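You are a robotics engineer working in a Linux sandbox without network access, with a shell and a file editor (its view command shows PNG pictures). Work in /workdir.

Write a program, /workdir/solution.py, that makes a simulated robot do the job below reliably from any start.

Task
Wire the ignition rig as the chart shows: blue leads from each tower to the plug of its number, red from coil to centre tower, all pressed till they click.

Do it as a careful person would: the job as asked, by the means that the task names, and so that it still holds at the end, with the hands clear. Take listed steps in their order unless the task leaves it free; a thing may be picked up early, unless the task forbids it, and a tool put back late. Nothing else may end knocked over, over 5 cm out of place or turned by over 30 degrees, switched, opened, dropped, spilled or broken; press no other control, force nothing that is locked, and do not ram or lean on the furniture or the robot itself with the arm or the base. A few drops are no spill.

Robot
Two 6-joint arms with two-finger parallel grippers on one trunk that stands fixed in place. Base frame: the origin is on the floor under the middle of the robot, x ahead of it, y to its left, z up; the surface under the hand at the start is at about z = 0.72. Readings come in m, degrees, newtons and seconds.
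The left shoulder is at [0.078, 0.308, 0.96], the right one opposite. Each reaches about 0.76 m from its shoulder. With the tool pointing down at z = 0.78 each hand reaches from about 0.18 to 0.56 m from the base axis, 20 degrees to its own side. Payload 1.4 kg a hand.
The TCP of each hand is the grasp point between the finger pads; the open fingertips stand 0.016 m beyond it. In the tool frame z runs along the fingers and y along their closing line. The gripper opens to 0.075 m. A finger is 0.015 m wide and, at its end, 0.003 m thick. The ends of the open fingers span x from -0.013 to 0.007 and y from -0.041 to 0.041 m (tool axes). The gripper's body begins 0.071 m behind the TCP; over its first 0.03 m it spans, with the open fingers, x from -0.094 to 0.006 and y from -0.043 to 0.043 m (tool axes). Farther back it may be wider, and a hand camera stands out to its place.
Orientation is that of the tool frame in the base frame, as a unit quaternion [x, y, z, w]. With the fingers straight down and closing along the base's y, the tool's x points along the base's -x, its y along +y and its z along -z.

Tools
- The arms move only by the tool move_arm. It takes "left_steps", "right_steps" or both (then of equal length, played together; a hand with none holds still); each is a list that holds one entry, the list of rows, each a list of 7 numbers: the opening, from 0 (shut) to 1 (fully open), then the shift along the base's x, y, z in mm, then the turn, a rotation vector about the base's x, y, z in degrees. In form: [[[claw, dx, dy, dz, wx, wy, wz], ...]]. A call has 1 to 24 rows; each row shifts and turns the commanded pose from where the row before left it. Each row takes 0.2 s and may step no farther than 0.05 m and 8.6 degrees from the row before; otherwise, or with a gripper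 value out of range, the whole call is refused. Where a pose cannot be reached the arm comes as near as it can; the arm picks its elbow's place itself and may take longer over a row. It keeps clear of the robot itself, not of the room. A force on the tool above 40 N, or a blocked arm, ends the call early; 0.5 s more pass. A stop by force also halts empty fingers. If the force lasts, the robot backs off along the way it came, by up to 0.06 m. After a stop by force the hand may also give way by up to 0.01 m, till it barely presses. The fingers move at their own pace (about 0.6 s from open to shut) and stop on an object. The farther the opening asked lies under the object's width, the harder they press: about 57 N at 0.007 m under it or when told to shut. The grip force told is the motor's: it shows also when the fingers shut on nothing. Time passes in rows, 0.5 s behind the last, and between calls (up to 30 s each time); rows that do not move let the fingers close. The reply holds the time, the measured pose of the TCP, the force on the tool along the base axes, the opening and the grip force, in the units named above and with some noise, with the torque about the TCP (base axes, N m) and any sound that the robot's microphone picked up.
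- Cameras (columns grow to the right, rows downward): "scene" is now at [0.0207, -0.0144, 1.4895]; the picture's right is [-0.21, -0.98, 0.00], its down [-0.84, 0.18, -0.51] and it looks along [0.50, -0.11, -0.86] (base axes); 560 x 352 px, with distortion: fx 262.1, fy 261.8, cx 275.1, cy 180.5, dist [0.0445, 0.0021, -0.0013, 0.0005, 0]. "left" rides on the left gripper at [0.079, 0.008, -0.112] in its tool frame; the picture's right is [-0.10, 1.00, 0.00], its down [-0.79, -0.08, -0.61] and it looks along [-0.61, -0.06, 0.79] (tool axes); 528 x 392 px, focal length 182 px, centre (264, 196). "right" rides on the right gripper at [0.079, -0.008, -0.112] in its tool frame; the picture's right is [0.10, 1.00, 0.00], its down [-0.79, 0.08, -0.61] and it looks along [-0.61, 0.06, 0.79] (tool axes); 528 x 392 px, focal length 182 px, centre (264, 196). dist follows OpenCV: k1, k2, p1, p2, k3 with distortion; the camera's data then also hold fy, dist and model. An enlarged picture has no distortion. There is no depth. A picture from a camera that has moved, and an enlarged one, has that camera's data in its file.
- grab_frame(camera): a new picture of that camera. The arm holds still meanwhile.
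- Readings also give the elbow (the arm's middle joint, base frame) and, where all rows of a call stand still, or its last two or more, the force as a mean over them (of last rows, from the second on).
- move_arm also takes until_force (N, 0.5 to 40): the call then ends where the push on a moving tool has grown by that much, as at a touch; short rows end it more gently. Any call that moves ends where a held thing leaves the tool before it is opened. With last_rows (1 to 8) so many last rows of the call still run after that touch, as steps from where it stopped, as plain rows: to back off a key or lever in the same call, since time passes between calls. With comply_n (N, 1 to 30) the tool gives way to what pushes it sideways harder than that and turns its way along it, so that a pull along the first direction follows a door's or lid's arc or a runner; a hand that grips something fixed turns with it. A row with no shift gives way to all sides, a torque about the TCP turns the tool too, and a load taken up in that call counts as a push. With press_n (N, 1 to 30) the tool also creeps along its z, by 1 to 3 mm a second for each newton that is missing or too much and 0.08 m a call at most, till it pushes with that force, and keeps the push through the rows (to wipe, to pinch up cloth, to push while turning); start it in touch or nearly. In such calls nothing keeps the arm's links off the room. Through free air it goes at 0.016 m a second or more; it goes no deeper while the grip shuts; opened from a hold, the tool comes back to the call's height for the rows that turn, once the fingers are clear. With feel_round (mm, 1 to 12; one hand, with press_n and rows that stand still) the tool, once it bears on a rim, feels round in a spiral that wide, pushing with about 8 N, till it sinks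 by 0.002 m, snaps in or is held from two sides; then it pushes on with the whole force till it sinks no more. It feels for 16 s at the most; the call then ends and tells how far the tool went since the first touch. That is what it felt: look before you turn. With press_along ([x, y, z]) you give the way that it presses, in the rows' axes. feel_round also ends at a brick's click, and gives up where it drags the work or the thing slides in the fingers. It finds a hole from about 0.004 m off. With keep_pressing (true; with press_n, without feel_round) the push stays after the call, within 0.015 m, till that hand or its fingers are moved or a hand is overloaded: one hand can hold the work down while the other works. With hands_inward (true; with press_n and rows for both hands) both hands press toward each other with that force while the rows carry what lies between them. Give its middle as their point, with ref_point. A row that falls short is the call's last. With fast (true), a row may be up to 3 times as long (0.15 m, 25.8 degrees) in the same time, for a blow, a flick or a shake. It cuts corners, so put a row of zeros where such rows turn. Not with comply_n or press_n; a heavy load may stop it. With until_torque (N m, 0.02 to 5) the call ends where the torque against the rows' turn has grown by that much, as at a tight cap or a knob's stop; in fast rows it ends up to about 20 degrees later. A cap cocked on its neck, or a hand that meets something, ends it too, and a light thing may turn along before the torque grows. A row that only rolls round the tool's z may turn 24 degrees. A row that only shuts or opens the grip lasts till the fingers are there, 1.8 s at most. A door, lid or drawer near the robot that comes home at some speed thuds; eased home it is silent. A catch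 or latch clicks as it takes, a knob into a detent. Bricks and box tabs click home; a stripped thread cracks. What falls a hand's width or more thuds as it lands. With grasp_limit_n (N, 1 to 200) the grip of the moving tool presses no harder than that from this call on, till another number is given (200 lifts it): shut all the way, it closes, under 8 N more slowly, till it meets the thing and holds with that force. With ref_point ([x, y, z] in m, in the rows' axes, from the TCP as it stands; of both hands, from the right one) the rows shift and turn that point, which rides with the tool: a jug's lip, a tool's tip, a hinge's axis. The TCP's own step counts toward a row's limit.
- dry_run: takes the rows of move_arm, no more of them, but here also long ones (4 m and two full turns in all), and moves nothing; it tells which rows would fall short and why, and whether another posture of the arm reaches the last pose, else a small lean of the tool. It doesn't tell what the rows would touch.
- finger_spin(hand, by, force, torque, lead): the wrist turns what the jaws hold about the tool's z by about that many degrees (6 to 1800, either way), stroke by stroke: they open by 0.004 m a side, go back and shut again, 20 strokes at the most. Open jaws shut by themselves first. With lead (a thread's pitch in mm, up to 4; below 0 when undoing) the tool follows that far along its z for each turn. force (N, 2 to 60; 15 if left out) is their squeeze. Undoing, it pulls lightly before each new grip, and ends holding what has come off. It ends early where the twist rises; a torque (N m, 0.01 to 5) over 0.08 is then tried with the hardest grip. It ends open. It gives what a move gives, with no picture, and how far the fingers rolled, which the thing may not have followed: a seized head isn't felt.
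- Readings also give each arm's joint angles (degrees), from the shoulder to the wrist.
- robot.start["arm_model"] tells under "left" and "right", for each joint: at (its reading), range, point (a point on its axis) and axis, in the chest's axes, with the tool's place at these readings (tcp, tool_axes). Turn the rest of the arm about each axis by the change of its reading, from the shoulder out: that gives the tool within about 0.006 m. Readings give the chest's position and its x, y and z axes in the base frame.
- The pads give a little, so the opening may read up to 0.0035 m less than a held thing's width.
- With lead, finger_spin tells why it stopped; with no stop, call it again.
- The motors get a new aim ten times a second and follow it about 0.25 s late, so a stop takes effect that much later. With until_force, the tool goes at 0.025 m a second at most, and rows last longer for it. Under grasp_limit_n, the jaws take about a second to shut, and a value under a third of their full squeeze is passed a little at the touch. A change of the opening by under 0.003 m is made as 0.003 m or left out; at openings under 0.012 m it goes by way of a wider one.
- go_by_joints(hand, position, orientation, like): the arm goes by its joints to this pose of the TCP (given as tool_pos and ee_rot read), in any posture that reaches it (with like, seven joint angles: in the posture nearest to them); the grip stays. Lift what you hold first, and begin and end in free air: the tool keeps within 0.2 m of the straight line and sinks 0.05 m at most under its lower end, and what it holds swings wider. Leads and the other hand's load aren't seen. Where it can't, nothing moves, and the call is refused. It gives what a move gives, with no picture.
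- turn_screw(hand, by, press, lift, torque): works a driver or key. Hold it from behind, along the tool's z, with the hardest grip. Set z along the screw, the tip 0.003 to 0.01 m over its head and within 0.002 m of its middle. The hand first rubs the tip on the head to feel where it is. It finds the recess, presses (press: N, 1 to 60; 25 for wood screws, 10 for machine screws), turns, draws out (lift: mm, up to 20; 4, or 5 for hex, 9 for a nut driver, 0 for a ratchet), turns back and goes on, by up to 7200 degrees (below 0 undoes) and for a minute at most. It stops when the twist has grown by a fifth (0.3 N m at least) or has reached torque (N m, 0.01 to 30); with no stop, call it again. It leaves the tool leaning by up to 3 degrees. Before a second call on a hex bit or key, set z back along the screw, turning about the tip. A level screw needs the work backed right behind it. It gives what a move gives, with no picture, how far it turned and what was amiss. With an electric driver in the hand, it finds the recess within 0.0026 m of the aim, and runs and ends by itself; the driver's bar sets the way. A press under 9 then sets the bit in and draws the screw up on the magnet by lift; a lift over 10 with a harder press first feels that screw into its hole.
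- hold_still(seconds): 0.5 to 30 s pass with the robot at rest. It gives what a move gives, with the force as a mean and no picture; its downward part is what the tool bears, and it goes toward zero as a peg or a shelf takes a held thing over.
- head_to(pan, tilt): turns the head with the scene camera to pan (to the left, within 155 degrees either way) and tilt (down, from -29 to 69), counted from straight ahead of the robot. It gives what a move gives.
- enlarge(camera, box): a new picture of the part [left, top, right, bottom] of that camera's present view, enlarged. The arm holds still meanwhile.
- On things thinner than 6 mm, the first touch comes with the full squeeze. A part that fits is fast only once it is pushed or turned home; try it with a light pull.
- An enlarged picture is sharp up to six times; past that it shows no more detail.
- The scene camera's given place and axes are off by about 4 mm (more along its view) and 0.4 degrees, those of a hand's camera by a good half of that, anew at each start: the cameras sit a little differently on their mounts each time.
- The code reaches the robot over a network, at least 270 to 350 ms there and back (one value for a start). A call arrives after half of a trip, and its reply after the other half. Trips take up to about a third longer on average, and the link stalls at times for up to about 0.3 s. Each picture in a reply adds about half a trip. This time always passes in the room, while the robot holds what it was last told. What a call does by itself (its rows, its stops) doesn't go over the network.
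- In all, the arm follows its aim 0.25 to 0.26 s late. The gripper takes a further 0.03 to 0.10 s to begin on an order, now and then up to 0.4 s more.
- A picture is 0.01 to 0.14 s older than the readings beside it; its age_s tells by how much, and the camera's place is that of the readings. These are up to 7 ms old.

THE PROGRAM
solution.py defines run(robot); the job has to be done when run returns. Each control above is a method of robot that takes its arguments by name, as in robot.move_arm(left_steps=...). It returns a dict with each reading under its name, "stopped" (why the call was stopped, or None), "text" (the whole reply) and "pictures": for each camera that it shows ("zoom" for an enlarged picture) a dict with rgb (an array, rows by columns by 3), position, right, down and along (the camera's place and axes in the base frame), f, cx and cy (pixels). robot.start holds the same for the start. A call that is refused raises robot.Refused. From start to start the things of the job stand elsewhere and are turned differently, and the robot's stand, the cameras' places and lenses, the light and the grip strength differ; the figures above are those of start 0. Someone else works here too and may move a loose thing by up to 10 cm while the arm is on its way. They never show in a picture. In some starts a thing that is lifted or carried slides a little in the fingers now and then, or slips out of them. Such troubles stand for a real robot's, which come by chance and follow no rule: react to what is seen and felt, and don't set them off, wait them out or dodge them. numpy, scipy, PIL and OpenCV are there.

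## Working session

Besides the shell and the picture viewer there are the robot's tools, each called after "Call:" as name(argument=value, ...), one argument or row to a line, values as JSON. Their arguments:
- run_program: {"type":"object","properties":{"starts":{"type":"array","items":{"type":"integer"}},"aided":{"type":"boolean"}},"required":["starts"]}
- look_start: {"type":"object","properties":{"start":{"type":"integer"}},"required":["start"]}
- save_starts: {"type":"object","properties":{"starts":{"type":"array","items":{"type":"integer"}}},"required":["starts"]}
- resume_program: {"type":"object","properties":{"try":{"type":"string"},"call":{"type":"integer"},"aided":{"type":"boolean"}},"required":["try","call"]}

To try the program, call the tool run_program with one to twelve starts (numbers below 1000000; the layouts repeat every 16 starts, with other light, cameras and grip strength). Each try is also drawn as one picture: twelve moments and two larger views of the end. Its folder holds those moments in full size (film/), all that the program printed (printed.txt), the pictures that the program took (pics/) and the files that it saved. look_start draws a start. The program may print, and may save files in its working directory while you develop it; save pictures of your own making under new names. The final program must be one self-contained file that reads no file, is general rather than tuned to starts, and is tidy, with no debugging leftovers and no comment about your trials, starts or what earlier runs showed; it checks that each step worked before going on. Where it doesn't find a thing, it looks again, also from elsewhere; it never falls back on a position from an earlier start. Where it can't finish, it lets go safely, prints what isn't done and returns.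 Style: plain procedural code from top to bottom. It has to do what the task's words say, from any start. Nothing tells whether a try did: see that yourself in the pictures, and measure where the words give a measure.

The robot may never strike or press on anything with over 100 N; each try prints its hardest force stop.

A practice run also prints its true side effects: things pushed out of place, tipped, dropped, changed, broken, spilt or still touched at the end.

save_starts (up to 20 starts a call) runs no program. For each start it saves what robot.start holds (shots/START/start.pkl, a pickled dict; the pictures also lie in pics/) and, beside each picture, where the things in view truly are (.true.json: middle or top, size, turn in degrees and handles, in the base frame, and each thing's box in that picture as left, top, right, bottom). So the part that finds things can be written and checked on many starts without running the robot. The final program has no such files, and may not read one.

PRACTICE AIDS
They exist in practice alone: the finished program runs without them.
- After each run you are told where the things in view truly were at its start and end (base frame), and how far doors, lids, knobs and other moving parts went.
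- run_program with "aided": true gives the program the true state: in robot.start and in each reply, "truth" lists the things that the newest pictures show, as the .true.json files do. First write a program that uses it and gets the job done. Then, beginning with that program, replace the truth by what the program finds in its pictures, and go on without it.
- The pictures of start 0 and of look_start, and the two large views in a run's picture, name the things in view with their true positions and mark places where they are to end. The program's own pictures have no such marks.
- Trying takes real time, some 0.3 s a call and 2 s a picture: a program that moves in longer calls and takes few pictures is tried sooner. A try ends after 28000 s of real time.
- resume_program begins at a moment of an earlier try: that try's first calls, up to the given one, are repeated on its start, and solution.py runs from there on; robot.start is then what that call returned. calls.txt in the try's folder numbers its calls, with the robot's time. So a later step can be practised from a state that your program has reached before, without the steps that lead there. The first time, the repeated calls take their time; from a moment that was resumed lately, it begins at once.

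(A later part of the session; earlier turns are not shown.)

```bash
cd /workdir && cat src/p1_head.py src/p2_cam.py src/p3_move.py
```

```text
"""Wire the ignition rig: six blue leads from tower to plug, the red one from coil to centre tower.

For each lead one hand lifts it off the bench by its cable. The other hand takes a dangling boot
along its pin, the first hand then takes the second boot likewise, and each hand presses its boot
into its socket. Lengths are in metres and angles in radians unless said otherwise.
"""
from itertools import combinations, permutations
from types import SimpleNamespace

import cv2
import numpy as np
from scipy import ndimage
from scipy.optimize import least_squares
from scipy.spatial import cKDTree
from scipy.spatial.transform import Rotation

cv2.setNumThreads(1)

# ---------------------------------------------------------------- the robot

SIDE = {"left": 1.0, "right": -1.0}
OTHER = {"left": "right", "right": "left"}
JOINT_LOW = np.radians([-100, -88, 22, -88, 2, -118])
JOINT_HIGH = np.radians([100, 118, 170, 88, 178, 118])
TCP_FROM_WRIST = np.array([0.044, 0.0, 0.1663])
FULL_OPENING = 0.075
UP = np.array([0.0, 0.0, 1.0])
# Balls that wrap a finger: x, y (outward from its pad), z, radius.
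FINGER_BALLS = np.array([
    [0.001, 0.0015, 0.0125, 0.0037], [-0.004, 0.0015, 0.0125, 0.0037],
    [0.001, 0.003, 0.004, 0.005], [-0.008, 0.003, 0.004, 0.005],
    [0.000, 0.004, -0.007, 0.007], [-0.013, 0.004, -0.007, 0.007],
    [-0.002, 0.006, -0.021, 0.009], [-0.020, 0.006, -0.021, 0.009],
    [-0.005, 0.009, -0.038, 0.012], [-0.033, 0.009, -0.038, 0.012],
    [-0.008, 0.012, -0.058, 0.015], [-0.041, 0.012, -0.058, 0.015], [-0.074, 0.012, -0.062, 0.015]])
# Balls that wrap the gripper's body, its motors, the camera and its bracket (tool frame).
HAND_BALLS = np.array(
    [[x, y, -0.085, 0.018] for x in (-0.009, -0.044, -0.079) for y in (-0.028, 0.0, 0.028)]
    + [[-0.044, 0.0, z, 0.034] for z in (-0.115, -0.145, -0.175)]
    + [[0.088, 0.0, -0.123, 0.021], [0.052, 0.0, -0.126, 0.013], [0.018, 0.0, -0.126, 0.013]])

# ---------------------------------------------------------------- the bench, in the rig's frame
# The origin is on the floor under the cap's middle and x points at the coil.

TABLE_Z = 0.72
SOCKETS = {"centre tower": (0.0, 0.0, 0.845), "coil": (0.118, 0.0, 0.833)}
for _place, _number in enumerate((1, 4, 2, 5, 3, 6)):  # the firing order, clockwise
    _angle = np.radians(-30 - 60 * _place)
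    SOCKETS["tower %d" % _number] = (0.042 * np.cos(_angle), 0.042 * np.sin(_angle), 0.825)
    SOCKETS["plug %d" % _number] = (0.075 - 0.075 * ((_number - 1) % 3), -0.12 if _number < 4 else 0.12, 0.789)
SOCKETS = {name: np.array(place) for name, place in SOCKETS.items()}
RACK_HOLES = np.array([[x, y, 0.742] for x in (-0.109, 0.211)
                       for y in (0.301, 0.263, 0.225, 0.187, -0.187, -0.225, -0.263)])
LANDMARKS = np.vstack([list(SOCKETS.values()), RACK_HOLES])
TABLE = (-0.167, 0.55, -0.335, 1.3)
# Boxes (x from, x to, y from, y to, top) and upright cylinders (x, y, radius, top).
BOXES = np.array([
    TABLE + (TABLE_Z,), (-0.12, 0.152, -0.15, 0.15, 0.728),
    (-0.112, 0.098, 0.098, 0.142, 0.762), (-0.112, 0.098, -0.142, -0.098, 0.762),
    (-0.122, -0.096, 0.171, 0.317, 0.742), (0.198, 0.224, 0.171, 0.317, 0.742),
    (-0.122, -0.096, -0.279, -0.171, 0.742), (0.198, 0.224, -0.279, -0.171, 0.742),
    (-0.092, -0.05, -0.02, 0.02, 0.765),
    (-0.12, 0.18, 0.355, 0.48, 0.725), (-0.11, 0.17, 0.37, 0.47, 0.76),
    (-0.14, 0.18, 0.5, 1.3, 0.85), (0.19, 0.55, 0.45, 1.3, 0.93), (0.27, 0.55, 0.47, 1.3, 1.1)])
CYLINDERS = np.array([(0.0, 0.0, 0.06, 0.798), (0.0, 0.0, 0.045, 0.806), (0.118, 0.0, 0.027, 0.812)]
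                     + [(x, y, 0.0095, z) for x, y, z in SOCKETS.values()])
CHART_LEAN = 0.22
CHART_HEIGHT = 0.34

S = SimpleNamespace()  # all that the program knows about the present run


# ---------------------------------------------------------------- geometry

def unit(v):
    v = np.asarray(v, float)
    return v / np.maximum(np.linalg.norm(v, axis=-1, keepdims=True), 1e-12)


def norm(v):
    return np.linalg.norm(v, axis=-1)


def dot(a, b):
    return (np.asarray(a) * b).sum(-1)


def turn(axis, angle):
    """Rotation matrices about the coordinate axis 0, 1 or 2."""
    angle = np.asarray(angle, float)
    i, j = (axis + 1) % 3, (axis + 2) % 3
    R = np.zeros(angle.shape + (3, 3))
    R[..., axis, axis] = 1
    R[..., i, i] = R[..., j, j] = np.cos(angle)
    R[..., j, i] = np.sin(angle)
    R[..., i, j] = -R[..., j, i]
    return R


def rotation(vector):
    return Rotation.from_rotvec(vector).as_matrix()


def rotvec(R):
    return Rotation.from_matrix(R).as_rotvec()


def pose(R, p):
    R, p = np.asarray(R, float), np.asarray(p, float)
    T = np.zeros(np.broadcast_shapes(R.shape[:-2], p.shape[:-1]) + (4, 4))
    T[..., :3, :3], T[..., :3, 3], T[..., 3, 3] = R, p, 1
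    return T


def frame(z, x, p):
    """Pose at p with the given z axis and with its x axis as near to x as can be."""
    z = unit(z)
    x = unit(x - dot(x, z)[..., None] * z)
    x, z = np.broadcast_arrays(x, z)
    return pose(np.stack([x, np.cross(z, x), z], -1), p)


def inverse(T):
    R = np.swapaxes(T[..., :3, :3], -1, -2)
    return pose(R, -(R @ T[..., :3, 3:])[..., 0])


def carry(T, points):
    """Points given in the frame T, expressed in the frame that T is given in."""
    points = np.asarray(points, float)
    if points.ndim == 1:
        return T[..., :3, :3] @ points + T[..., :3, 3]
    return points @ np.swapaxes(T[..., :3, :3], -1, -2) + T[..., None, :3, 3]


def shifted(T, shift):
    return pose(T[..., :3, :3], T[..., :3, 3] + shift)


def nudge(six):
    return pose(rotation(six[3:]), six[:3])


def heading(angle):
    return np.stack([np.cos(angle), np.sin(angle), np.zeros_like(angle)], -1)


def arm_chain(hand, q):
    """Tool pose, and the places of shoulder, elbow, wrist and wrist motor, for joint angles q."""
    s = SIDE[hand]
    R = turn(2, -s * q[..., 0])
    shoulder = np.array([0.06, 0.3 * s, 0.96]) + R @ [0.02, 0, 0]
    R = R @ turn(1, q[..., 1])
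    elbow = shoulder + R @ [0, 0, 0.264]
    R = R @ turn(1, q[..., 2] - np.pi / 2)
    wrist = elbow + R @ [0.245, 0, 0.06]
    R = R @ turn(1, q[..., 3])
    centre = wrist + R @ [0.074, 0, 0]
    motor = centre + R @ [0, 0, 0.05]
    R = R @ turn(2, s * (q[..., 4] - np.pi / 2)) @ turn(0, -s * q[..., 5]) @ turn(1, np.pi / 2)
    return pose(R, centre + R @ TCP_FROM_WRIST), shoulder, elbow, wrist, motor


def forward(hand, q):
    return arm_chain(hand, q)[0]


def gravity_load(hand, q):
    """Rough torques (N m) that the arm's own weight puts on its joints."""
    T, _, elbow, wrist, motor = arm_chain(hand, q[..., None, :] + 1e-4 * np.eye(7, 6))
    energy = 9.8 * (1.25 * elbow + 0.7 * wrist + 0.35 * motor + carry(T, [-0.024, 0, -0.12]))[..., 2]
    return (energy[..., 6:] - energy[..., :6]) / 1e-4


def joints_for(hand, T):
    """Joint angles that put the tool at T; NaN where it is out of reach."""
    s = SIDE[hand]
    R = T[..., :3, :3]
    w = T[..., :3, 3] - R @ TCP_FROM_WRIST - [0.06, 0.3 * s, 0.96]
    bearing = np.arctan2(w[..., 1], w[..., 0])
    M = turn(2, -bearing) @ R @ turn(1, -np.pi / 2)
    yaw = np.arcsin(np.clip(M[..., 1, 0], -1, 1))
    pitch = np.arctan2(-M[..., 2, 0], M[..., 0, 0])
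    roll = np.arctan2(-M[..., 1, 2], M[..., 1, 1])
    out = np.hypot(w[..., 0], w[..., 1]) - 0.02 - 0.074 * np.cos(pitch)
    up = w[..., 2] + 0.074 * np.sin(pitch)
    upper, fore = 0.264, np.hypot(0.245, 0.06)
    c = (out ** 2 + up ** 2 - upper ** 2 - fore ** 2) / (2 * upper * fore)
    bend = np.arccos(np.where(np.abs(c) <= 1, c, np.nan))
    q2 = np.arctan2(out, up) - np.arctan2(fore * np.sin(bend), upper + fore * np.cos(bend))
    q3 = bend + np.arctan2(0.06, 0.245)
    return np.stack([-s * bearing, q2, q3, pitch - q2 - q3 + np.pi / 2, np.pi / 2 + s * yaw, -s * roll], -1)


def joint_room(hand, q):
    """How far the true joint angles q are from the nearest end stop; negative where out of reach."""
    read = q - S.calibration[OFFSETS[hand]]
    return np.nan_to_num(np.minimum(read - JOINT_LOW, JOINT_HIGH - read).min(-1), nan=-9.0)


# ---------------------------------------------------------------- clearances

def hand_balls(opening):
    finger = FINGER_BALLS + [0, opening / 2, 0, 0]
    return np.vstack([finger, finger * [1, -1, 1, 1], HAND_BALLS])


def arm_balls(hand, q, opening):
    """Centres and radii of balls that wrap hand and arm; the fingers come first."""
    T, shoulder, elbow, wrist, motor = arm_chain(hand, q)
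    balls = hand_balls(opening)
    links = [motor, wrist] + [elbow + t * (wrist - elbow) for t in (0.75, 0.5, 0.25, 0.0)]
    links += [shoulder + t * (elbow - shoulder) for t in (0.7, 0.4)]
    centres = np.concatenate([carry(T, balls[:, :3]), np.stack(links, -2)], -2)
    return centres, np.r_[balls[:, 3], 0.042, 0.048, 0.045, 0.045, 0.05, 0.06, 0.05, 0.05]


def box_distance(dx, dy, dz):
    outside = np.sqrt(np.maximum(dx, 0) ** 2 + np.maximum(dy, 0) ** 2 + np.maximum(dz, 0) ** 2)
    return outside + np.minimum(np.maximum(np.maximum(dx, dy), dz), 0)


def bench_distance(points):
    """Signed distance from base-frame points to the bench and all that stands on it."""
    x, y, z = np.moveaxis(to_rig(points).astype(np.float32), -1, 0)
    d = np.full(x.shape, 1.0, np.float32)
    for x0, x1, y0, y1, top in BOXES.astype(np.float32):
        d = np.minimum(d, box_distance(np.maximum(x0 - x, x - x1), np.maximum(y0 - y, y - y1), z - top))
    near = (np.abs(x - 0.02) < 0.22) & (np.abs(y) < 0.22) & (z < 0.96)
    xn, yn, zn = x[near][:, None], y[near][:, None], z[near][:, None]
    posts = np.vstack([CYLINDERS] + [np.r_[SOCKETS[name][:2], 0.009, SOCKETS[name][2] + 0.025] for name in S.plugged])
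    radial = np.hypot(xn - posts[:, 0], yn - posts[:, 1]) - posts[:, 2]
    d[near] = np.minimum(d[near], box_distance(radial, -1.0, zn - posts[:, 3]).min(-1))
    cx, cy, yaw, half = S.chart
    ahead = (x - cx) * np.cos(yaw) + (y - cy) * np.sin(yaw)
    aside = (y - cy) * np.cos(yaw) - (x - cx) * np.sin(yaw)
    front = (z - TABLE_Z) * np.sin(CHART_LEAN) - ahead * np.cos(CHART_LEAN)
    return np.minimum(d, box_distance(front, np.abs(aside) - half, z - TABLE_Z - CHART_HEIGHT))


def trunk_distance(points):
    """Signed distance to the plate that carries the arms and to the camera's mast."""
    x, y, z = np.moveaxis(points, -1, 0)
    plate = box_distance(np.abs(x - 0.035) - 0.12, np.abs(y) - 0.41, np.abs(z - 0.86) - 0.04)
    return np.minimum(plate, np.hypot(x + 0.03, y) - 0.08)


def room_gaps(hand, q, opening):
    """Gap between each ball of the arm and the fixed things."""
    centres, radii = arm_balls(hand, q, opening)
    d = np.minimum(bench_distance(centres), trunk_distance(centres)) - radii
    d[..., -2:] = np.maximum(d[..., -2:], 0.05)
    own = norm(centres[..., :-8, None, :] - centres[..., None, -2:, :]).min(-1) - radii[:-8] - 0.045
    d[..., :-8] = np.minimum(d[..., :-8], own)
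    return d


def arms_gap(hand, q, opening, other_q, other_opening):
    """Smallest gap between the two arms, both where they are and where the robot reads them to be."""
    gaps = []
    for part in (0, 1):
        a, ra = arm_balls(hand, q - part * S.calibration[OFFSETS[hand]], opening)
        b, rb = arm_balls(OTHER[hand], other_q - part * S.calibration[OFFSETS[OTHER[hand]]], other_opening)
        square = dot(a, a)[..., :, None] + dot(b, b)[..., None, :] - 2 * a @ np.swapaxes(b, -1, -2)
        gaps.append((np.sqrt(np.maximum(square, 0)) - ra[:, None] - rb).min((-1, -2)))
    return np.minimum(*gaps)


def sight_gap(eye, target, centres, radii):
    """By how much the balls miss the line of sight from eye to target."""
    eye, span = np.asarray(eye)[..., None, :], (np.asarray(target) - eye)[..., None, :]
    t = np.clip(dot(centres - eye, span) / dot(span, span), 0, 1)
    return (norm(centres - eye - t[..., None] * span) - radii).min(-1)


# ---------------------------------------------------------------- cameras and calibration
# The calibration holds the rig's place (x, y, z, yaw), the scene camera's mounting error, and for
# each arm its joints' offsets, how they give under load, and its camera's mounting error.

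SCENE_PART = slice(4, 10)
OFFSETS = {"left": slice(10, 16), "right": slice(28, 34)}
GIVE = {"left": slice(16, 22), "right": slice(34, 40)}
MOUNT_PART = {"left": slice(22, 28), "right": slice(40, 46)}
USUAL_GIVE = np.array([0.0, 0.0012, 0.001, 0.006, 0.009, 0.005])
CALIBRATION_SPREAD = np.r_[0.05, 0.05, 0.002, 0.1, 0.004, 0.004, 0.006, [0.006] * 3,
                           np.tile(np.r_[[0.011] * 3, [0.03] * 3, 0.4 * USUAL_GIVE + 1e-5, [0.0025] * 3, [0.004] * 3], 2)]
SCENE_PLAY = np.r_[[0.0002] * 3, [0.0003] * 3]
JOINT_PLAY = np.array([0.003, 0.002, 0.002, 0.0026, 0.0026, 0.003])
MOUNT = {hand: frame([-0.6094, -0.06 * s, 0.7906], np.array([-0.098 * s, 0.9952, 0.0]), [0.0795, 0.0078 * s, -0.1116])
         for hand, s in SIDE.items()}


def rig_pose(calibration=None):
    c = S.calibration if calibration is None else calibration
    return pose(turn(2, c[3]), c[:3])


def to_rig(points):
    T = rig_pose()
    return (points - T[:3, 3]) @ T[:3, :3]


def socket_place(name):
    return carry(rig_pose(), SOCKETS[name])


def mount(hand, calibration=None):
    c = S.calibration if calibration is None else calibration
    return MOUNT[hand] @ nudge(c[MOUNT_PART[hand]])


def joint_error(hand, load, calibration):
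    return calibration[OFFSETS[hand]] + (USUAL_GIVE + calibration[GIVE[hand]]) * load


def camera_pose(view, calibration, play=np.zeros(6)):
    if view.camera == "scene":
        return view.told @ nudge(calibration[SCENE_PART] + play)
    q = view.joints + joint_error(view.camera, view.load, calibration) + play
    return forward(view.camera, q) @ mount(view.camera, calibration)


def make_view(camera, picture):
    """A picture with its camera's data; view.T is the calibrated pose of the camera."""
    told = frame(picture["along"], np.asarray(picture["right"], float), picture["position"])
    view = SimpleNamespace(camera=camera, rgb=np.asarray(picture["rgb"]), told=told, f=picture["f"],
                           centre=np.array([picture["cx"], picture["cy"]], float))
    view.size = np.array(view.rgb.shape[1::-1])
    view.slack = 0.0012 if camera == "scene" else 0.003
    if camera != "scene":
        view.joints = joints_for(camera, told @ inverse(MOUNT[camera]))
        view.load = gravity_load(camera, view.joints)
    view.T = camera_pose(view, S.calibration)
    return view


def project(view, points, T=None):
    T = view.T if T is None else T
    local = (np.asarray(points, float) - T[:3, 3]) @ T[:3, :3]
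    return view.centre + view.f * local[..., :2] / np.maximum(local[..., 2:], 1e-3)


def depth(view, points):
    return (points - view.T[:3, 3]) @ view.T[:3, 2]


def rays(view, pixels):
    flat = (np.asarray(pixels, float) - view.centre) / view.f
    return unit(np.concatenate([flat, np.ones(flat.shape[:-1] + (1,))], -1) @ view.T[:3, :3].T)


def at_height(view, pixels, z):
    d = rays(view, pixels)
< truncated lines 354-464 >
....06, 0.06):
                T = pose(rotation(np.cross(seen, aimed) + roll * aimed) @ view.T[:3, :3], view.T[:3, 3])
                pairs = pair_up(project(view, marks, T), holes, min(0.015, search / 2) * view.f)
                if len(pairs[0]) > len(best[0]):
                    best = pairs
    i, j = best
    leeway = search * np.r_[[0.1] * 3, [0.5] * 3]
    for tolerance in (0.01 * view.f + 1, 0.003 * view.f + 1, 1.2):
        if len(i) < least:
            return False
        fit = least_squares(lambda e: np.r_[(project(view, marks[i], view.T @ nudge(e)) - holes[j, :2]).ravel() / 0.4,
                                            e / leeway], np.zeros(6), loss="soft_l1", x_scale=0.01)
        i, j = pair_up(project(view, marks, view.T @ nudge(fit.x)), holes, tolerance)
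    if len(i) < least:
        return False

    def measure(calibration, play):
        T = camera_pose(view, calibration, play)
        return (project(view, carry(rig_pose(calibration), LANDMARKS[i]), T) - holes[j, :2]).ravel()

    play = update_calibration(measure, 0.35, SCENE_PLAY if view.camera == "scene" else JOINT_PLAY)
    if play is not None:
        view.T, view.slack = camera_pose(view, S.calibration, play), 0.0008
    return play is not None


def rig_guess(view):
    """The rig's x, y and yaw that explain the most holes of a scene picture, and how many they are."""
    holes = dark_holes(view)
    towers = np.array([place for name, place in SOCKETS.items() if name.startswith("tower")])
    tops = at_height(view, holes[:, :2], towers[0, 2])
    best = (0, None)
    for a, b in permutations(range(len(holes)), 2):
        seen = tops[b] - tops[a]
        if a > b or norm(seen) > 0.09:
            continue
        for m, n in permutations(range(6), 2):
            known = towers[n] - towers[m]
            if abs(norm(seen) - norm(known)) < 0.003:
                yaw = (np.arctan2(seen[1], seen[0]) - np.arctan2(known[1], known[0]) + np.pi) % (2 * np.pi) - np.pi
                place = np.r_[(tops[a] - turn(2, yaw) @ towers[m])[:2], 0.0, yaw]
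                count = len(pair_up(project(view, carry(rig_pose(place), LANDMARKS)), holes, 0.007 * view.f)[0])
                if count > best[0] and abs(yaw) < np.pi / 2:
                    best = (count, place)
    return best


def find_rig():
    """Find the rig by its brown cap and the pattern of its holes, and aim the head at it."""
    pan, tilt = S.last["head pan, tilt"]
    for aim in ((pan, tilt), (0, 58), (35, 55), (-35, 55)):
        point_head(*aim)
        view = S.scene
        r, g, b = np.moveaxis(view.rgb.astype(np.float32), -1, 0)
        places = at_height(view, np.stack(np.meshgrid(*map(np.arange, view.size)), -1), 0.8)
        brown = (r > 1.6 * g) & (r > 1.7 * b) & (r > 40) & (norm(places[..., :2] - [0.3, 0]) < 0.45)
        density = cv2.GaussianBlur(brown.astype(np.float32), (0, 0), 0.025 * view.f)
        for _ in range(3):
            cap = places[np.unravel_index(density.argmax(), density.shape)]
            density[norm(places - cap) < 0.1] = 0
            close = look("scene", cap, 0.15)
            count, place = rig_guess(close)
            if count < 10:
                continue
            S.calibration[:4] = place
            middle = carry(rig_pose(), [0.03, 0.02, 0.85]) - view.T[:3, 3]
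            point_head(np.degrees(np.arctan2(middle[1], middle[0])), np.degrees(np.arctan2(-middle[2], norm(middle[:2]))))
            if register(look("scene", carry(rig_pose(), LANDMARKS[:14]), 0.025), 0.03, 8):
                register(look("scene", carry(rig_pose(), LANDMARKS), 0.025))
                return True
    return False


def point_head(pan, tilt):
    call("head_to", pan=float(pan), tilt=float(np.clip(tilt, -29, 69)))
    S.scene = make_view("scene", call("grab_frame", camera="scene")["pictures"]["scene"])


def viewing_poses(hand, target, near, far, rise=(0.55, 1.0), count=6000):
    """Random joint angles, clear of everything, from which the hand's camera sees the target past its fingers."""
    up = S.random.uniform(*rise, (count, 1))
    away = heading(S.random.uniform(0, 2 * np.pi, count)) * np.sqrt(1 - up * up) + up * UP
    eye = target + away * S.random.uniform(near, far, (count, 1))
    sight = frame(-away, S.random.normal(size=(count, 3)), eye)
    sight = sight @ pose(turn(0, -S.random.uniform(0.38, 0.52, count)), np.zeros(3))
    q = joints_for(hand, sight @ inverse(mount(hand)))
    q = q[joint_room(hand, q) > 0.08][:400]
    clear = room_gaps(hand, q, FULL_OPENING).min(-1) > 0.055
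    return q[clear & (arms_gap(hand, q, FULL_OPENING, joints(OTHER[hand]), FULL_OPENING) > 0.05)]


def calibrate_arm(hand):
    """Look at the rig from postures that differ as much as they can."""
    target = carry(rig_pose(), [0.02, 0.0, 0.81])
    options = viewing_poses(hand, target, 0.22, 0.4)
    visited, good = [joints(hand)], 0
    for _ in range(10):
        if good >= 6 or not len(options):
            break
        novelty = np.min([norm((options - q) * [1, 1, 1, 1, 1, 0.7]) for q in visited], 0)
        q = options[novelty.argmax()]
        visited.append(q)
        if travel({hand: q}):
            view = look(hand, carry(rig_pose(), LANDMARKS[:14]), 0.03)
            good += register(view, 0.16 if good < 2 else 0.06, 7)
    return good >= 3


# ---------------------------------------------------------------- moving

USUAL_REST = np.radians([-40.0, -20.0, 100.0, 60.0, 90.0, 0.0])


def call(name, **arguments):
    reply = getattr(S.robot, name)(**arguments)
    if "time_s" in reply:
        S.last = reply
    S.clicks += "snap" in str(reply.get("heard"))
    return reply


def read_pose(hand):
    return pose(Rotation.from_quat(S.last[hand + "_ee_rot"]).as_matrix(), S.last[hand + "_tool_pos"])


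def joints(hand):
    """The true joint angles of an arm."""
    q = joints_for(hand, read_pose(hand))
    if np.isnan(q).any():
        q = np.radians(S.last[hand + "_joint angles"])[[0, 1, 3, 4, 5, 6]]
    return q + joint_error(hand, gravity_load(hand, q), S.calibration)


def tool(hand):
    """The true pose of a hand's tool."""
    return forward(hand, joints(hand))


def opening(hand):
    return S.last[hand + "_opening"]


def as_read(hand, q):
    """The tool's pose as the robot reads it at the true joint angles q."""
    return forward(hand, q - joint_error(hand, gravity_load(hand, q - S.calibration[OFFSETS[hand]]), S.calibration))


def play(paths, origin=None, **options):
    """Send each hand through its list of poses (as read), one to a row. Gives the reason for a stop, or None.

    The rows start from the measured pose, or from origin where the robot is known to aim elsewhere.
    """
    length = max(len(path) for path in paths.values())
    steps = {}
    for hand, path in paths.items():
        poses = np.array([read_pose(hand) if origin is None else origin] + list(path) + [path[-1]] * (length - len(path)))
        shifts = np.diff(poses[:, :3, 3], axis=0) * 1000
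        turns = np.degrees(rotvec(poses[1:, :3, :3] @ np.swapaxes(poses[:-1, :3, :3], -1, -2)))
        claw = np.full((length, 1), np.clip(S.claw[hand] / FULL_OPENING, 0, 1))
        steps[hand + "_steps"] = np.hstack([claw, shifts, turns]).round(4).tolist()
    for first in range(0, length, 24):
        reply = call("move_arm", **{key: [rows[first:first + 24]] for key, rows in steps.items()}, **options)
        if reply["stopped"]:
            return reply["stopped"]
    return None


def stay(hand, rows=1, **options):
    return play({hand: [read_pose(hand)] * rows}, **options)


def wait(seconds):
    call("hold_still", seconds=max(0.5, seconds))


def set_grip(hand, width, **options):
    S.claw[hand] = width
    stay(hand, **options)


def eased(count):
    """Fractions of a way for so many rows, slow at both ends."""
    t = np.arange(1, count + 1) / count
    return 0.4 * t + 0.6 * t * t * (3 - 2 * t)


def between(A, B, fractions):
    """Poses on the straight way from A to B."""
    t = np.asarray(fractions)[:, None]
    return pose(rotation(t * rotvec(B[:3, :3] @ A[:3, :3].T)) @ A[:3, :3], A[:3, 3] + t * (B[:3, 3] - A[:3, 3]))


def glide(goals, speed=0.1, **options):
    """Move the tools in straight lines to true poses."""
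    ways = {hand: (read_pose(hand), as_read(hand, joints_for(hand, T))) for hand, T in goals.items()}
    if any(np.isnan(B).any() for _, B in ways.values()):
        return "out of reach"
    count = max(max(norm(B[:3, 3] - A[:3, 3]) / (0.2 * speed), norm(rotvec(B[:3, :3] @ A[:3, :3].T)) / min(0.1, 1.2 * speed))
                for A, B in ways.values())
    return play({hand: between(A, B, eased(int(count) + 1)) for hand, (A, B) in ways.items()}, **options)


def settle(hand, T, point=np.zeros(3), tolerance=0.001, tries=4):
    """Correct the aim until a point of the tool has come to rest where the true pose T has it."""
    goal = as_read(hand, joints_for(hand, T))
    if np.isnan(goal).any():
        return False
    for attempt in range(tries + 1):
        now = read_pose(hand)
        shift, twist = carry(goal, point) - carry(now, point), rotvec(goal[:3, :3] @ now[:3, :3].T)
        if norm(shift) < tolerance and norm(twist) < 0.035:
            return True
        if attempt == tries or norm(shift) > 0.03 or norm(twist) > 0.25:
            return False
        R = rotation(0.5 * twist) @ now[:3, :3]
        if play({hand: [pose(R, carry(now, point) + 0.7 * shift - R @ point)]}):
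            return False


def reach_for(hand, q, places):
    """The joint angles q with shoulder and elbow changed so that the TCP comes to the places."""
    q = q.copy()
    for _ in range(4):
        p = forward(hand, q[:, None] + 1e-4 * np.eye(4, 6) * [1, 1, 1, 0, 0, 0])[..., :3, 3]
        J = (p[:, :3] - p[:, 3:]) / 1e-4
        q[:, :3] += np.linalg.solve(J @ np.swapaxes(J, 1, 2) + 1e-4 * np.eye(3), J @ (places - p[:, 3])[..., None])[..., 0]
    return q


def way_points(way, step, straight):
    """Configurations of both arms (rows of 2 x 6 angles) on a way through the given ones."""
    pieces = [np.linspace(a, b, int(np.abs(b - a).max() / step) + 2) for a, b in zip(way, way[1:])]
    for piece in pieces if straight else []:
        for k, hand in enumerate(SIDE):
            piece[:, k] = reach_for(hand, piece[:, k], np.linspace(*forward(hand, piece[[0, -1], k])[:, :3, 3], len(piece)))
    return np.concatenate([pieces[0][:1]] + [piece[1:] for piece in pieces])


def strand_gap(hand, q, width):
    """Gap between an arm and the cables that are already plugged."""
    if not len(S.strands):
        return np.ones(q.shape[:-1])
    centres, radii = arm_balls(hand, q, width)
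    return (cKDTree(S.strands).query(centres, distance_upper_bound=0.12)[0].clip(max=1) - radii).min(-1)


def way_gap(way, moving, extra):
    """How far a way of both arms keeps from trouble, beyond what its two ends allow."""
    q = way_points(way, 0.07, extra is not None)
    width = {hand: max(opening(hand), S.claw[hand]) for hand in SIDE}
    gaps = [1.5 * (arms_gap("left", q[:, 0], width["left"], q[:, 1], width["right"]) - 0.03)]
    for k, hand in enumerate(SIDE):
        if hand in moving:
            gaps.append(room_gaps(hand, q[:, k], width[hand]).min(-1) - 0.035)
            gaps.append(strand_gap(hand, q[:, k], width[hand]) - 0.02)
            gaps.append(0.2 * np.minimum(joint_room(hand, q[:, k]), q[:, k, 2] - 0.3) - 0.005)
    if extra:
        gaps += list(extra(dict(zip(SIDE, (q[:, 0], q[:, 1])))))
    gone = np.r_[0, np.cumsum(np.abs(np.diff(q, axis=0)).max((1, 2)))]
    worst = 0.0
    for gap in gaps:
        allowed = np.minimum(0, np.minimum(gap[0] + 0.05 * gone, gap[-1] + 0.05 * (gone[-1] - gone)))
        worst = min(worst, (gap - allowed + 0.004).min())
    return worst


def travel(goals, speed=0.2, extra=None, **options):
    """Move to true joint angles on a way that keeps clear of things.

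    With a load, extra(q) gives its gaps, and the TCPs go in straight pieces.
    """
    start = np.array([joints(hand) for hand in SIDE])
    end = np.array([goals.get(hand, start[k]) for k, hand in enumerate(SIDE)])
    free = np.array([[hand in goals] for hand in SIDE])
    best = (way_gap([start, end], goals, extra), [start, end])
    for attempt in range(120):
        if best[0] >= 0 or (attempt >= 50 and best[0] > -0.01):
            break
        spread = 0.1 + 0.006 * (attempt % 60)
        if len(best[1]) > 2 and attempt % 2:
            vias = [q + free * S.random.normal(0, 0.1, (2, 6)) for q in best[1][1:-1]]
        else:
            vias = [start + t * (end - start) + free * (S.random.normal(0, spread, (2, 6)) - [0, spread, spread / 2, 0, 0, 0])
                    for t in ((0.5,) if attempt % 60 < 14 else (0.2, 0.8))]
        way = [start] + [np.clip(q, JOINT_LOW + 0.1, JOINT_HIGH - 0.1) * free + start * ~free for q in vias] + [end]
        gap = way_gap(way, goals, extra)
        if gap > best[0]:
            best = (gap, way)
    if best[0] < -0.015:
        return False
    q = way_points(best[1], 0.005, extra is not None)
    poses = {hand: as_read(hand, q[:, k]) for k, hand in enumerate(SIDE) if hand in goals}
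    cost = np.max([np.maximum(norm(np.diff(T[:, :3, 3], axis=0)) / (0.2 * min(speed, 0.17)),
                              norm(rotvec(T[1:, :3, :3] @ np.swapaxes(T[:-1, :3, :3], -1, -2))) / min(0.1, 0.8 * speed))
                   for T in poses.values()], 0)
    cost = np.r_[0, np.cumsum(cost)]
    rows = np.minimum(np.searchsorted(cost, eased(int(cost[-1]) + 2) * cost[-1] - 1e-9), len(q) - 1)
    return not play({hand: T[rows] for hand, T in poses.items()}, **options)


def choose_rests():
    """For each arm a high posture that leaves the scene camera a free view of the bench."""
    bench = carry(rig_pose(), [[x, y, 0.73] for x in (-0.14, 0.05, 0.3) for y in np.arange(-0.33, 0.4, 0.06)])
    for hand in SIDE:
        q = np.clip(USUAL_REST + S.random.normal(0, 0.3, (400, 6)) * [1.3, 0.6, 1, 1, 0.5, 0], JOINT_LOW + 0.15, JOINT_HIGH - 0.15)
        q = q[(room_gaps(hand, q, FULL_OPENING).min(-1) > 0.045) & (q[:, 1] > -0.65)]
        centres, radii = arm_balls(hand, q, FULL_OPENING)
        gap = sight_gap(camera_now("scene")[:3, 3], bench, centres[:, None], radii).min(-1)
        S.rest[hand] = q[(np.minimum(gap, 0.02) - 0.02 * norm(q - USUAL_REST)).argmax()]


def rest(*hands):
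    return all([travel({hand: S.rest[hand]}) for hand in hands if norm(joints(hand) - S.rest[hand]) > 0.1])


def begin(robot):
    S.robot, S.last = robot, robot.start
    S.random = np.random.default_rng(0)
    S.calibration = np.zeros(len(CALIBRATION_SPREAD))
    S.calibration[0] = 0.5
    S.covariance = np.diag(CALIBRATION_SPREAD ** 2)
    S.claw = {hand: FULL_OPENING for hand in SIDE}
    S.rest = {hand: USUAL_REST for hand in SIDE}
    S.hand_view = make_view("left", robot.start["pictures"]["left"])
    S.chart = (0.23, 0.0, 0.0, 0.3)
    S.plugged = {}
    S.held = {}
    S.clicks = 0
    S.missed = []
    S.plugged_lines = []
    S.strands = np.zeros((0, 3))
```

```bash
cd /workdir && sed -n 75,195p src/p2_cam.py; cat src/p4_see.py
```

```text
    return unit(np.concatenate([flat, np.ones(flat.shape[:-1] + (1,))], -1) @ view.T[:3, :3].T)


def at_height(view, pixels, z):
    d = rays(view, pixels)
    return view.T[:3, 3] + d * (z - view.T[2, 3]) / np.minimum(d[..., 2:], -1e-3)


def inside(view, pixels, border=0):
    return ((pixels >= border) & (pixels <= view.size - 1 - border)).all(-1)


def sample(image, pixels, outside=0.0):
    """Bilinear samples of a float32 image at an array of pixel positions."""
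    flat = np.asarray(pixels, np.float32).reshape(-1, 2)
    count = len(flat)
    flat = np.vstack([flat, np.zeros((1024 - count % 1024, 2), np.float32)]).reshape(-1, 1024, 2)
    got = cv2.remap(image, flat, None, cv2.INTER_LINEAR, borderValue=(outside,) * 4)
    return got.reshape((-1,) + image.shape[2:])[:count].reshape(np.shape(pixels)[:-1] + image.shape[2:])


def camera_now(camera):
    if camera == "scene":
        return S.scene.told @ nudge(S.calibration[SCENE_PART])
    return tool(camera) @ mount(camera)


def look(camera, points, margin, most=6.0):
    """An enlarged picture that holds the points with a margin around them."""
    whole = S.scene if camera == "scene" else S.hand_view
    points = np.reshape(points, (-1, 3))
    T = camera_now(camera)
    pixels = np.clip(project(whole, points, T), 0, whole.size)
    pad = margin * whole.f / np.maximum((points - T[:3, 3]) @ T[:3, 2], 0.05)[:, None]
    low, high = (pixels - pad).min(0), (pixels + pad).max(0)
    size = whole.size * np.clip(((high - low) / whole.size).max(), 1 / most, 1.0)
    corner = np.clip((low + high - size) / 2, 0, whole.size - size)
    box = [int(round(v)) for v in np.r_[corner, corner + size]]
    view = make_view(camera, call("enlarge", camera=camera, box=box)["pictures"]["zoom"])
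    view.scale = view.f / max(depth(view, points).mean(), 0.05)  # pixels to the metre
    return view


def in_sight(camera, point):
    """Whether a camera has the point in its picture, with no part of the robot in the way."""
    whole, T = S.scene if camera == "scene" else S.hand_view, camera_now(camera)
    eye = T[:3, 3] + 0.04 * unit(point - T[:3, 3])
    clear = all(sight_gap(eye, point, *arm_balls(hand, joints(hand), opening(hand))) > 0 for hand in SIDE)
    return clear and dot(point - eye, T[:3, 2]) > 0 and inside(whole, project(whole, point, T), 12)


def dark_holes(view):
    """Dark ellipses in a picture, as rows of x, y and longer diameter in pixels."""
    grey = cv2.GaussianBlur(view.rgb.max(2).astype(np.float32), (0, 0), 0.6)
    groups = []
    for level in (28, 36, 46, 58, 72, 88, 105, 125, 150, 175):
        contours, tree = cv2.findContours((grey < level).astype(np.uint8), cv2.RETR_CCOMP, cv2.CHAIN_APPROX_NONE)
        for k, contour in enumerate(contours):
            if tree[0, k, 3] >= 0 or not 8 <= len(contour) <= 330:
                continue
            (x, y), (a, b), _ = cv2.fitEllipse(contour)
            if not (min(a, b) >= max(3, 0.3 * max(a, b)) and 0.9 < cv2.contourArea(contour) / (np.pi * a * b / 4) < 1.1):
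                continue
            same = [g for g in groups if abs(g[0][0] - x) + abs(g[0][1] - y) < 0.3 * g[0][2] + 1]
            if same:
                same[0].append((x, y, max(a, b) + 1))
            else:
                groups.append([(x, y, max(a, b) + 1)])
    return np.array([g[len(g) // 2] for g in groups if len(g) >= 2]).reshape(-1, 3)


def pair_up(pixels, holes, tolerance):
    """Indices of the expected pixels that have a hole near them, and of those holes."""
    d = norm(pixels[:, None] - holes[None, :, :2])
    near = np.flatnonzero(d.min(1) < tolerance)
    return near, d.argmin(1)[near]


def slopes(function, x, step=1e-5):
    value = function(x)
    return value, np.stack([(function(x + step * e) - value) / step for e in np.eye(len(x))], -1)


def update_calibration(measure, noise, extra_spread):
    """Iterated Kalman update; measure(calibration, extra) gives residuals that should vanish."""
    count = len(S.calibration)
    prior = np.r_[S.calibration, 0 * extra_spread]
    P = np.diag(np.r_[np.zeros(count), extra_spread ** 2])
    P[:count, :count] = S.covariance
    x = prior.copy()
    for _ in range(3):
        r, J = slopes(lambda v: measure(v[:count], v[count:]), x)
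        innovation = J @ P @ J.T + noise ** 2 * np.eye(len(r))
        gain = np.linalg.solve(innovation, J @ P).T
        surprise = J @ (x - prior) - r
        x = prior + gain @ surprise
    if surprise @ np.linalg.solve(innovation, surprise) > 4 * len(r) + 40:
        return None
    S.calibration = x[:count]
    P = (P - gain @ J @ P)[:count, :count]
    S.covariance = (P + P.T) / 2
    return x[count:]


def register(view, search=0.02, least=5):
    """Match the rig's holes in a picture, refine the calibration and pin the picture's pose to the rig."""
    holes = dark_holes(view)
    marks = carry(rig_pose(), LANDMARKS)
    expected = project(view, marks)
    if len(holes) < least:
        return False
    best = (np.array([], int),) * 2
    for k in np.flatnonzero(inside(view, expected, -search * view.f)):
        for hole in holes[norm(holes[:, :2] - expected[k]) < search * view.f]:
            seen, aimed = rays(view, hole[:2]), rays(view, expected[k])
            for roll in (0.0,) if search < 0.05 else (0.0, -0.03, 0.03, -0.06, 0.06):
                T = pose(rotation(np.cross(seen, aimed) + roll * aimed) @ view.T[:3, :3], view.T[:3, 3])
                pairs = pair_up(project(view, marks, T), holes, min(0.015, search / 2) * view.f)
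                if len(pairs[0]) > len(best[0]):
                    best = pairs
    i, j = best


# ---------------------------------------------------------------- seeing boots
# A boot's frame has its origin in the middle of the barrel, z along the pin and the tail toward -x.

PIN_TIP = np.array([0.0, 0.0, 0.028])
PIN_MIDDLE = np.array([0.0, 0.0, 0.02])
TAIL_END = np.array([-0.023, 0.0, -0.0045])
BARREL_BASE = 0.012
BODY, BRASS, CABLE = range(3)


def rings(axis, through, profile):
    """Points on circles about a line along a coordinate axis; the profile lists station and radius."""
    a = np.linspace(0, 2 * np.pi, 24, endpoint=False)
    points = [np.roll(np.c_[0 * a + station, r * np.cos(a), r * np.sin(a)], axis, 1) for station, r in profile]
    return np.vstack(points) + through


# Each part: its colour, its surface, and how many points mark its outline.
BOOT_PARTS = (
    (BODY, rings(2, 0, [(-0.012, 0.007), (-0.009, 0.0085), (0.0105, 0.0085), (0.012, 0.008)]), 40),
    (BODY, rings(0, TAIL_END * UP, [(0.0, 0.0062), (-0.008, 0.006), (-0.023, 0.0044)]), 28),
    (BRASS, rings(2, 0, [(0.012, 0.0028), (0.0265, 0.0028), (0.028, 0.0018)]), 36),
    (CABLE, rings(0, TAIL_END * UP, [(-0.023, 0.0029), (-0.029, 0.0029)]), 16))
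OUTLINE_COLOUR = np.concatenate([[colour] * count for colour, _, count in BOOT_PARTS])


def spread_directions(count):
    k = np.arange(count) + 0.5
    z = 1 - 2 * k / count
    return heading(2.399963 * k) * np.sqrt(1 - z * z)[:, None] + z[:, None] * UP


def colours(view):
    """How blue, how red, how brassy and how dark each pixel is."""
    if not hasattr(view, "colours"):
        r, g, b = np.moveaxis(np.log(cv2.GaussianBlur(view.rgb.astype(np.float32), (0, 0), 0.7) + 6), -1, 0)
        view.colours = {
            "blue": np.clip((b - r - 0.3) / 0.5, 0, 1) * np.clip((b - g - 0.12) / 0.12, 0, 1),
            "red": np.clip((r - g - 0.25) / 0.55, 0, 1) * np.clip((b - g + 0.2 * (r - g) + 0.04) / 0.08, 0, 1),
            "brass": np.clip((g - b - 0.2) / 0.35, 0, 1) * np.clip((0.55 * (g - b) - (r - g) + 0.04) / 0.08, 0, 1),
            "dark": np.clip((5.2 - np.maximum(np.maximum(r, g), b)) / 0.7, 0, 3)}
    return view.colours


def boot_outline(sight):
    """Points on a boot's outline as seen along sight, their outward normals, and which of them show."""
    across = frame(sight, np.roll(sight, 1) * [1, -2, 3] + 0.01, np.zeros(3))[:3, :2]
    canvas = np.full((160, 160), -1, np.int16)
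    points, normals = [], []
    for k in sorted(range(4), key=lambda k: -[0, 0, sight[2], -sight[0]][k]):
        hull = cv2.convexHull((BOOT_PARTS[k][1] @ across * 2000 + 80).astype(np.float32))
        cv2.fillConvexPoly(canvas, (hull * 16).astype(np.int32), BOOT_PARTS[k][0], shift=4)
    for _, surface, count in BOOT_PARTS:
        loop = surface[cv2.convexHull((surface @ across * 2000).astype(np.float32), returnPoints=False)[:, 0]]
        loop = np.vstack([loop, loop[:1]])
        gone = np.r_[0, np.cumsum(norm(np.diff(loop @ across, axis=0)))]
        at = (np.arange(count) + 0.5) / count * gone[-1]
        points.append(np.stack([np.interp(at, gone, c) for c in loop.T], -1))
        normals.append(unit(np.cross(np.diff(loop, axis=0)[np.searchsorted(gone, at) - 1], sight)))
    points, normals = np.vstack(points), np.vstack(normals)
    within, beyond = (canvas[tuple(np.rint((points + d * normals) @ across * 2000 + 80).astype(int).T[::-1])]
                      for d in (-0.0008, 0.0008))
    cut_end = (points[:, 0] < -0.0285)
    return points, normals, (within == OUTLINE_COLOUR) & (beyond != OUTLINE_COLOUR) & ~cut_end


SIGHTS = spread_directions(400)
OUTLINES = [np.array(part) for part in zip(*map(boot_outline, SIGHTS))]


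def outline_match(view, colour, poses, outline, reach):
    """For each pose and outline point, how clearly the picture changes colour there (at most 1)."""
    maps = colours(view)
    layers = np.dstack([maps["dark" if colour == "blue" else "red"], maps["brass"], maps[colour]])
    points, normals, shown = outline
    local = (inverse(view.T) @ poses).astype(np.float32)
    values = []
    for d in (-min(reach, 0.002), reach):
        p = (points + d * normals).astype(np.float32) @ np.swapaxes(local[:, :3, :3], 1, 2) + local[:, None, :3, 3]
        pixels = view.centre.astype(np.float32) + view.f * p[..., :2] / np.maximum(p[..., 2:], 0.01)
        values.append(sample(layers, pixels, np.nan)[:, np.arange(len(OUTLINE_COLOUR)), OUTLINE_COLOUR])
    return np.nan_to_num(np.clip(np.minimum(values[0] - values[1], 2 * values[0] - 0.4), -0.3, 1)) * shown


def likely_boots(views, colour, poses, count):
    """The few poses, all unlike each other, that fit the pictures best."""
    score = 0
    for view in views:
        nearest = (dot((unit(poses[:, :3, 3] - view.T[:3, 3]))[:, None], np.swapaxes(poses[:, :3, :3], 1, 2)) @ SIGHTS.T).argmax(1)
        score = score + outline_match(view, colour, poses, [part[nearest] for part in OUTLINES], 0.003).sum(1)
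    found = []
    for _ in range(count):
        found.append(poses[score.argmax()])
        score[norm(carry(poses, TAIL_END) - carry(found[-1], TAIL_END)) < 0.018] = -np.inf
    return found


def fit_boot(views, colour, start, spread, trust=None):
    """Refine a boot's pose; the first view counts as exact and the others may be off a little.

    Spread is how far to search along and about the boot's own axes, and trust how far it may stray.
    Gives the pose and, for each view, the share of the outline that was found and how far off the view is.
    """
    slack = np.repeat([0.0015 if view.camera == views[0].camera else 0.003 for view in views[1:]], 3)
    trust = np.r_[np.full(6, 9.0) if trust is None else trust, slack]
    mean, covariance = np.zeros(len(trust)), np.diag(np.r_[spread, slack] ** 2)
    for reach in np.geomspace(0.003, 0.0006, 14):
        tries = S.random.multivariate_normal(mean, covariance, 260, method="cholesky")
        tries[0] = mean
        poses = start @ pose(rotation(tries[:, 3:6]), tries[:, :3])
        score, shares = -0.7 * dot(tries / trust, tries / trust), []
        for k, view in enumerate(views):
            outline = boot_outline(unit(poses[0, :3, 3] - view.T[:3, 3]) @ poses[0, :3, :3])
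            moved = shifted(poses, tries[:, 3 + 3 * k:6 + 3 * k] * (k > 0))
            match = outline_match(view, colour, moved, outline, max(reach, 1.3 * depth(view, start[:3, 3]) / view.f)).sum(1)
            score = score + match
            shares.append(match[0] / outline[2].sum())
        best = tries[np.argsort(-score)[:26]]
        covariance = 0.35 * covariance + 0.65 * (best - mean).T @ (best - mean) / len(best)
        mean = best.mean(0)
    return start @ nudge(mean[:6]), np.array(shares), np.r_[0, 0, 0, mean[6:]].reshape(-1, 3)


def brass_rays(view):
    """Lines of sight to the brassy spots of a picture that have the size of a pin."""
    _, _, stats, centres = cv2.connectedComponentsWithStats((colours(view)["brass"] > 0.4).astype(np.uint8))
    area = stats[1:, cv2.CC_STAT_AREA] / view.scale ** 2
    order = np.argsort(-area)
    return rays(view, centres[1:][order[(area[order] > 5e-6) & (area[order] < 3e-4)][:80]])


def colour_near(views, places, kind, reach):
    """The share of the pictures that show a colour near each place; a place outside a picture counts half."""
    total = 0.0
    for view in views:
        apart = cv2.distanceTransform((colours(view)[kind] < 0.5).astype(np.uint8), cv2.DIST_L2, 3)
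        got = sample(apart, project(view, places), np.nan) * depth(view, places) / view.f
        total = total + np.nan_to_num(np.exp(-(got / reach) ** 4), nan=0.5)
    return total / len(views)


def find_pins(views, colour, region):
    """Places in a region where the pictures agree on a brassy spot near a lead, the likeliest first."""
    eyes, sights = [view.T[:3, 3] for view in views], [brass_rays(view) for view in views]
    places = [np.zeros((0, 3))]
    for i, j in combinations(range(len(views)), 2):
        a, b, span = sights[i][:, None], sights[j], eyes[j] - eyes[i]
        c = dot(a, b)
        on_a = eyes[i] + a * ((dot(a, span) - c * dot(b, span)) / (1.000001 - c * c))[..., None]
        on_b = eyes[j] + b * dot(on_a - eyes[j], b)[..., None]
        places.append(((on_a + on_b) / 2)[(np.abs(c) < 0.96) & (norm(on_a - on_b) < 0.009)])
    places = np.vstack(places)
    places, pins = places[region(places)], []
    score = (colour_near(views, places, "brass", 0.009) + colour_near(views, places, colour, 0.055)
             + colour_near(views, places, "dark" if colour == "blue" else "red", 0.018))
    while len(places) and score.max() > 1.8:
        group = norm(places - places[score.argmax()]) < 0.012
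        pins.append(places[group].mean(0))
        places, score = places[~group], score[~group]
    return pins


def boot_views(hand, B, margin):
    """Close pictures of a boot from a hand's camera and from each other camera that sees it."""
    others = [camera for camera in ("scene", OTHER[hand]) if in_sight(camera, carry(B, PIN_TIP / 2))]
    return [look(camera, carry(B, np.array([PIN_TIP, TAIL_END, -PIN_TIP / 2])), margin) for camera in [hand] + others]
```

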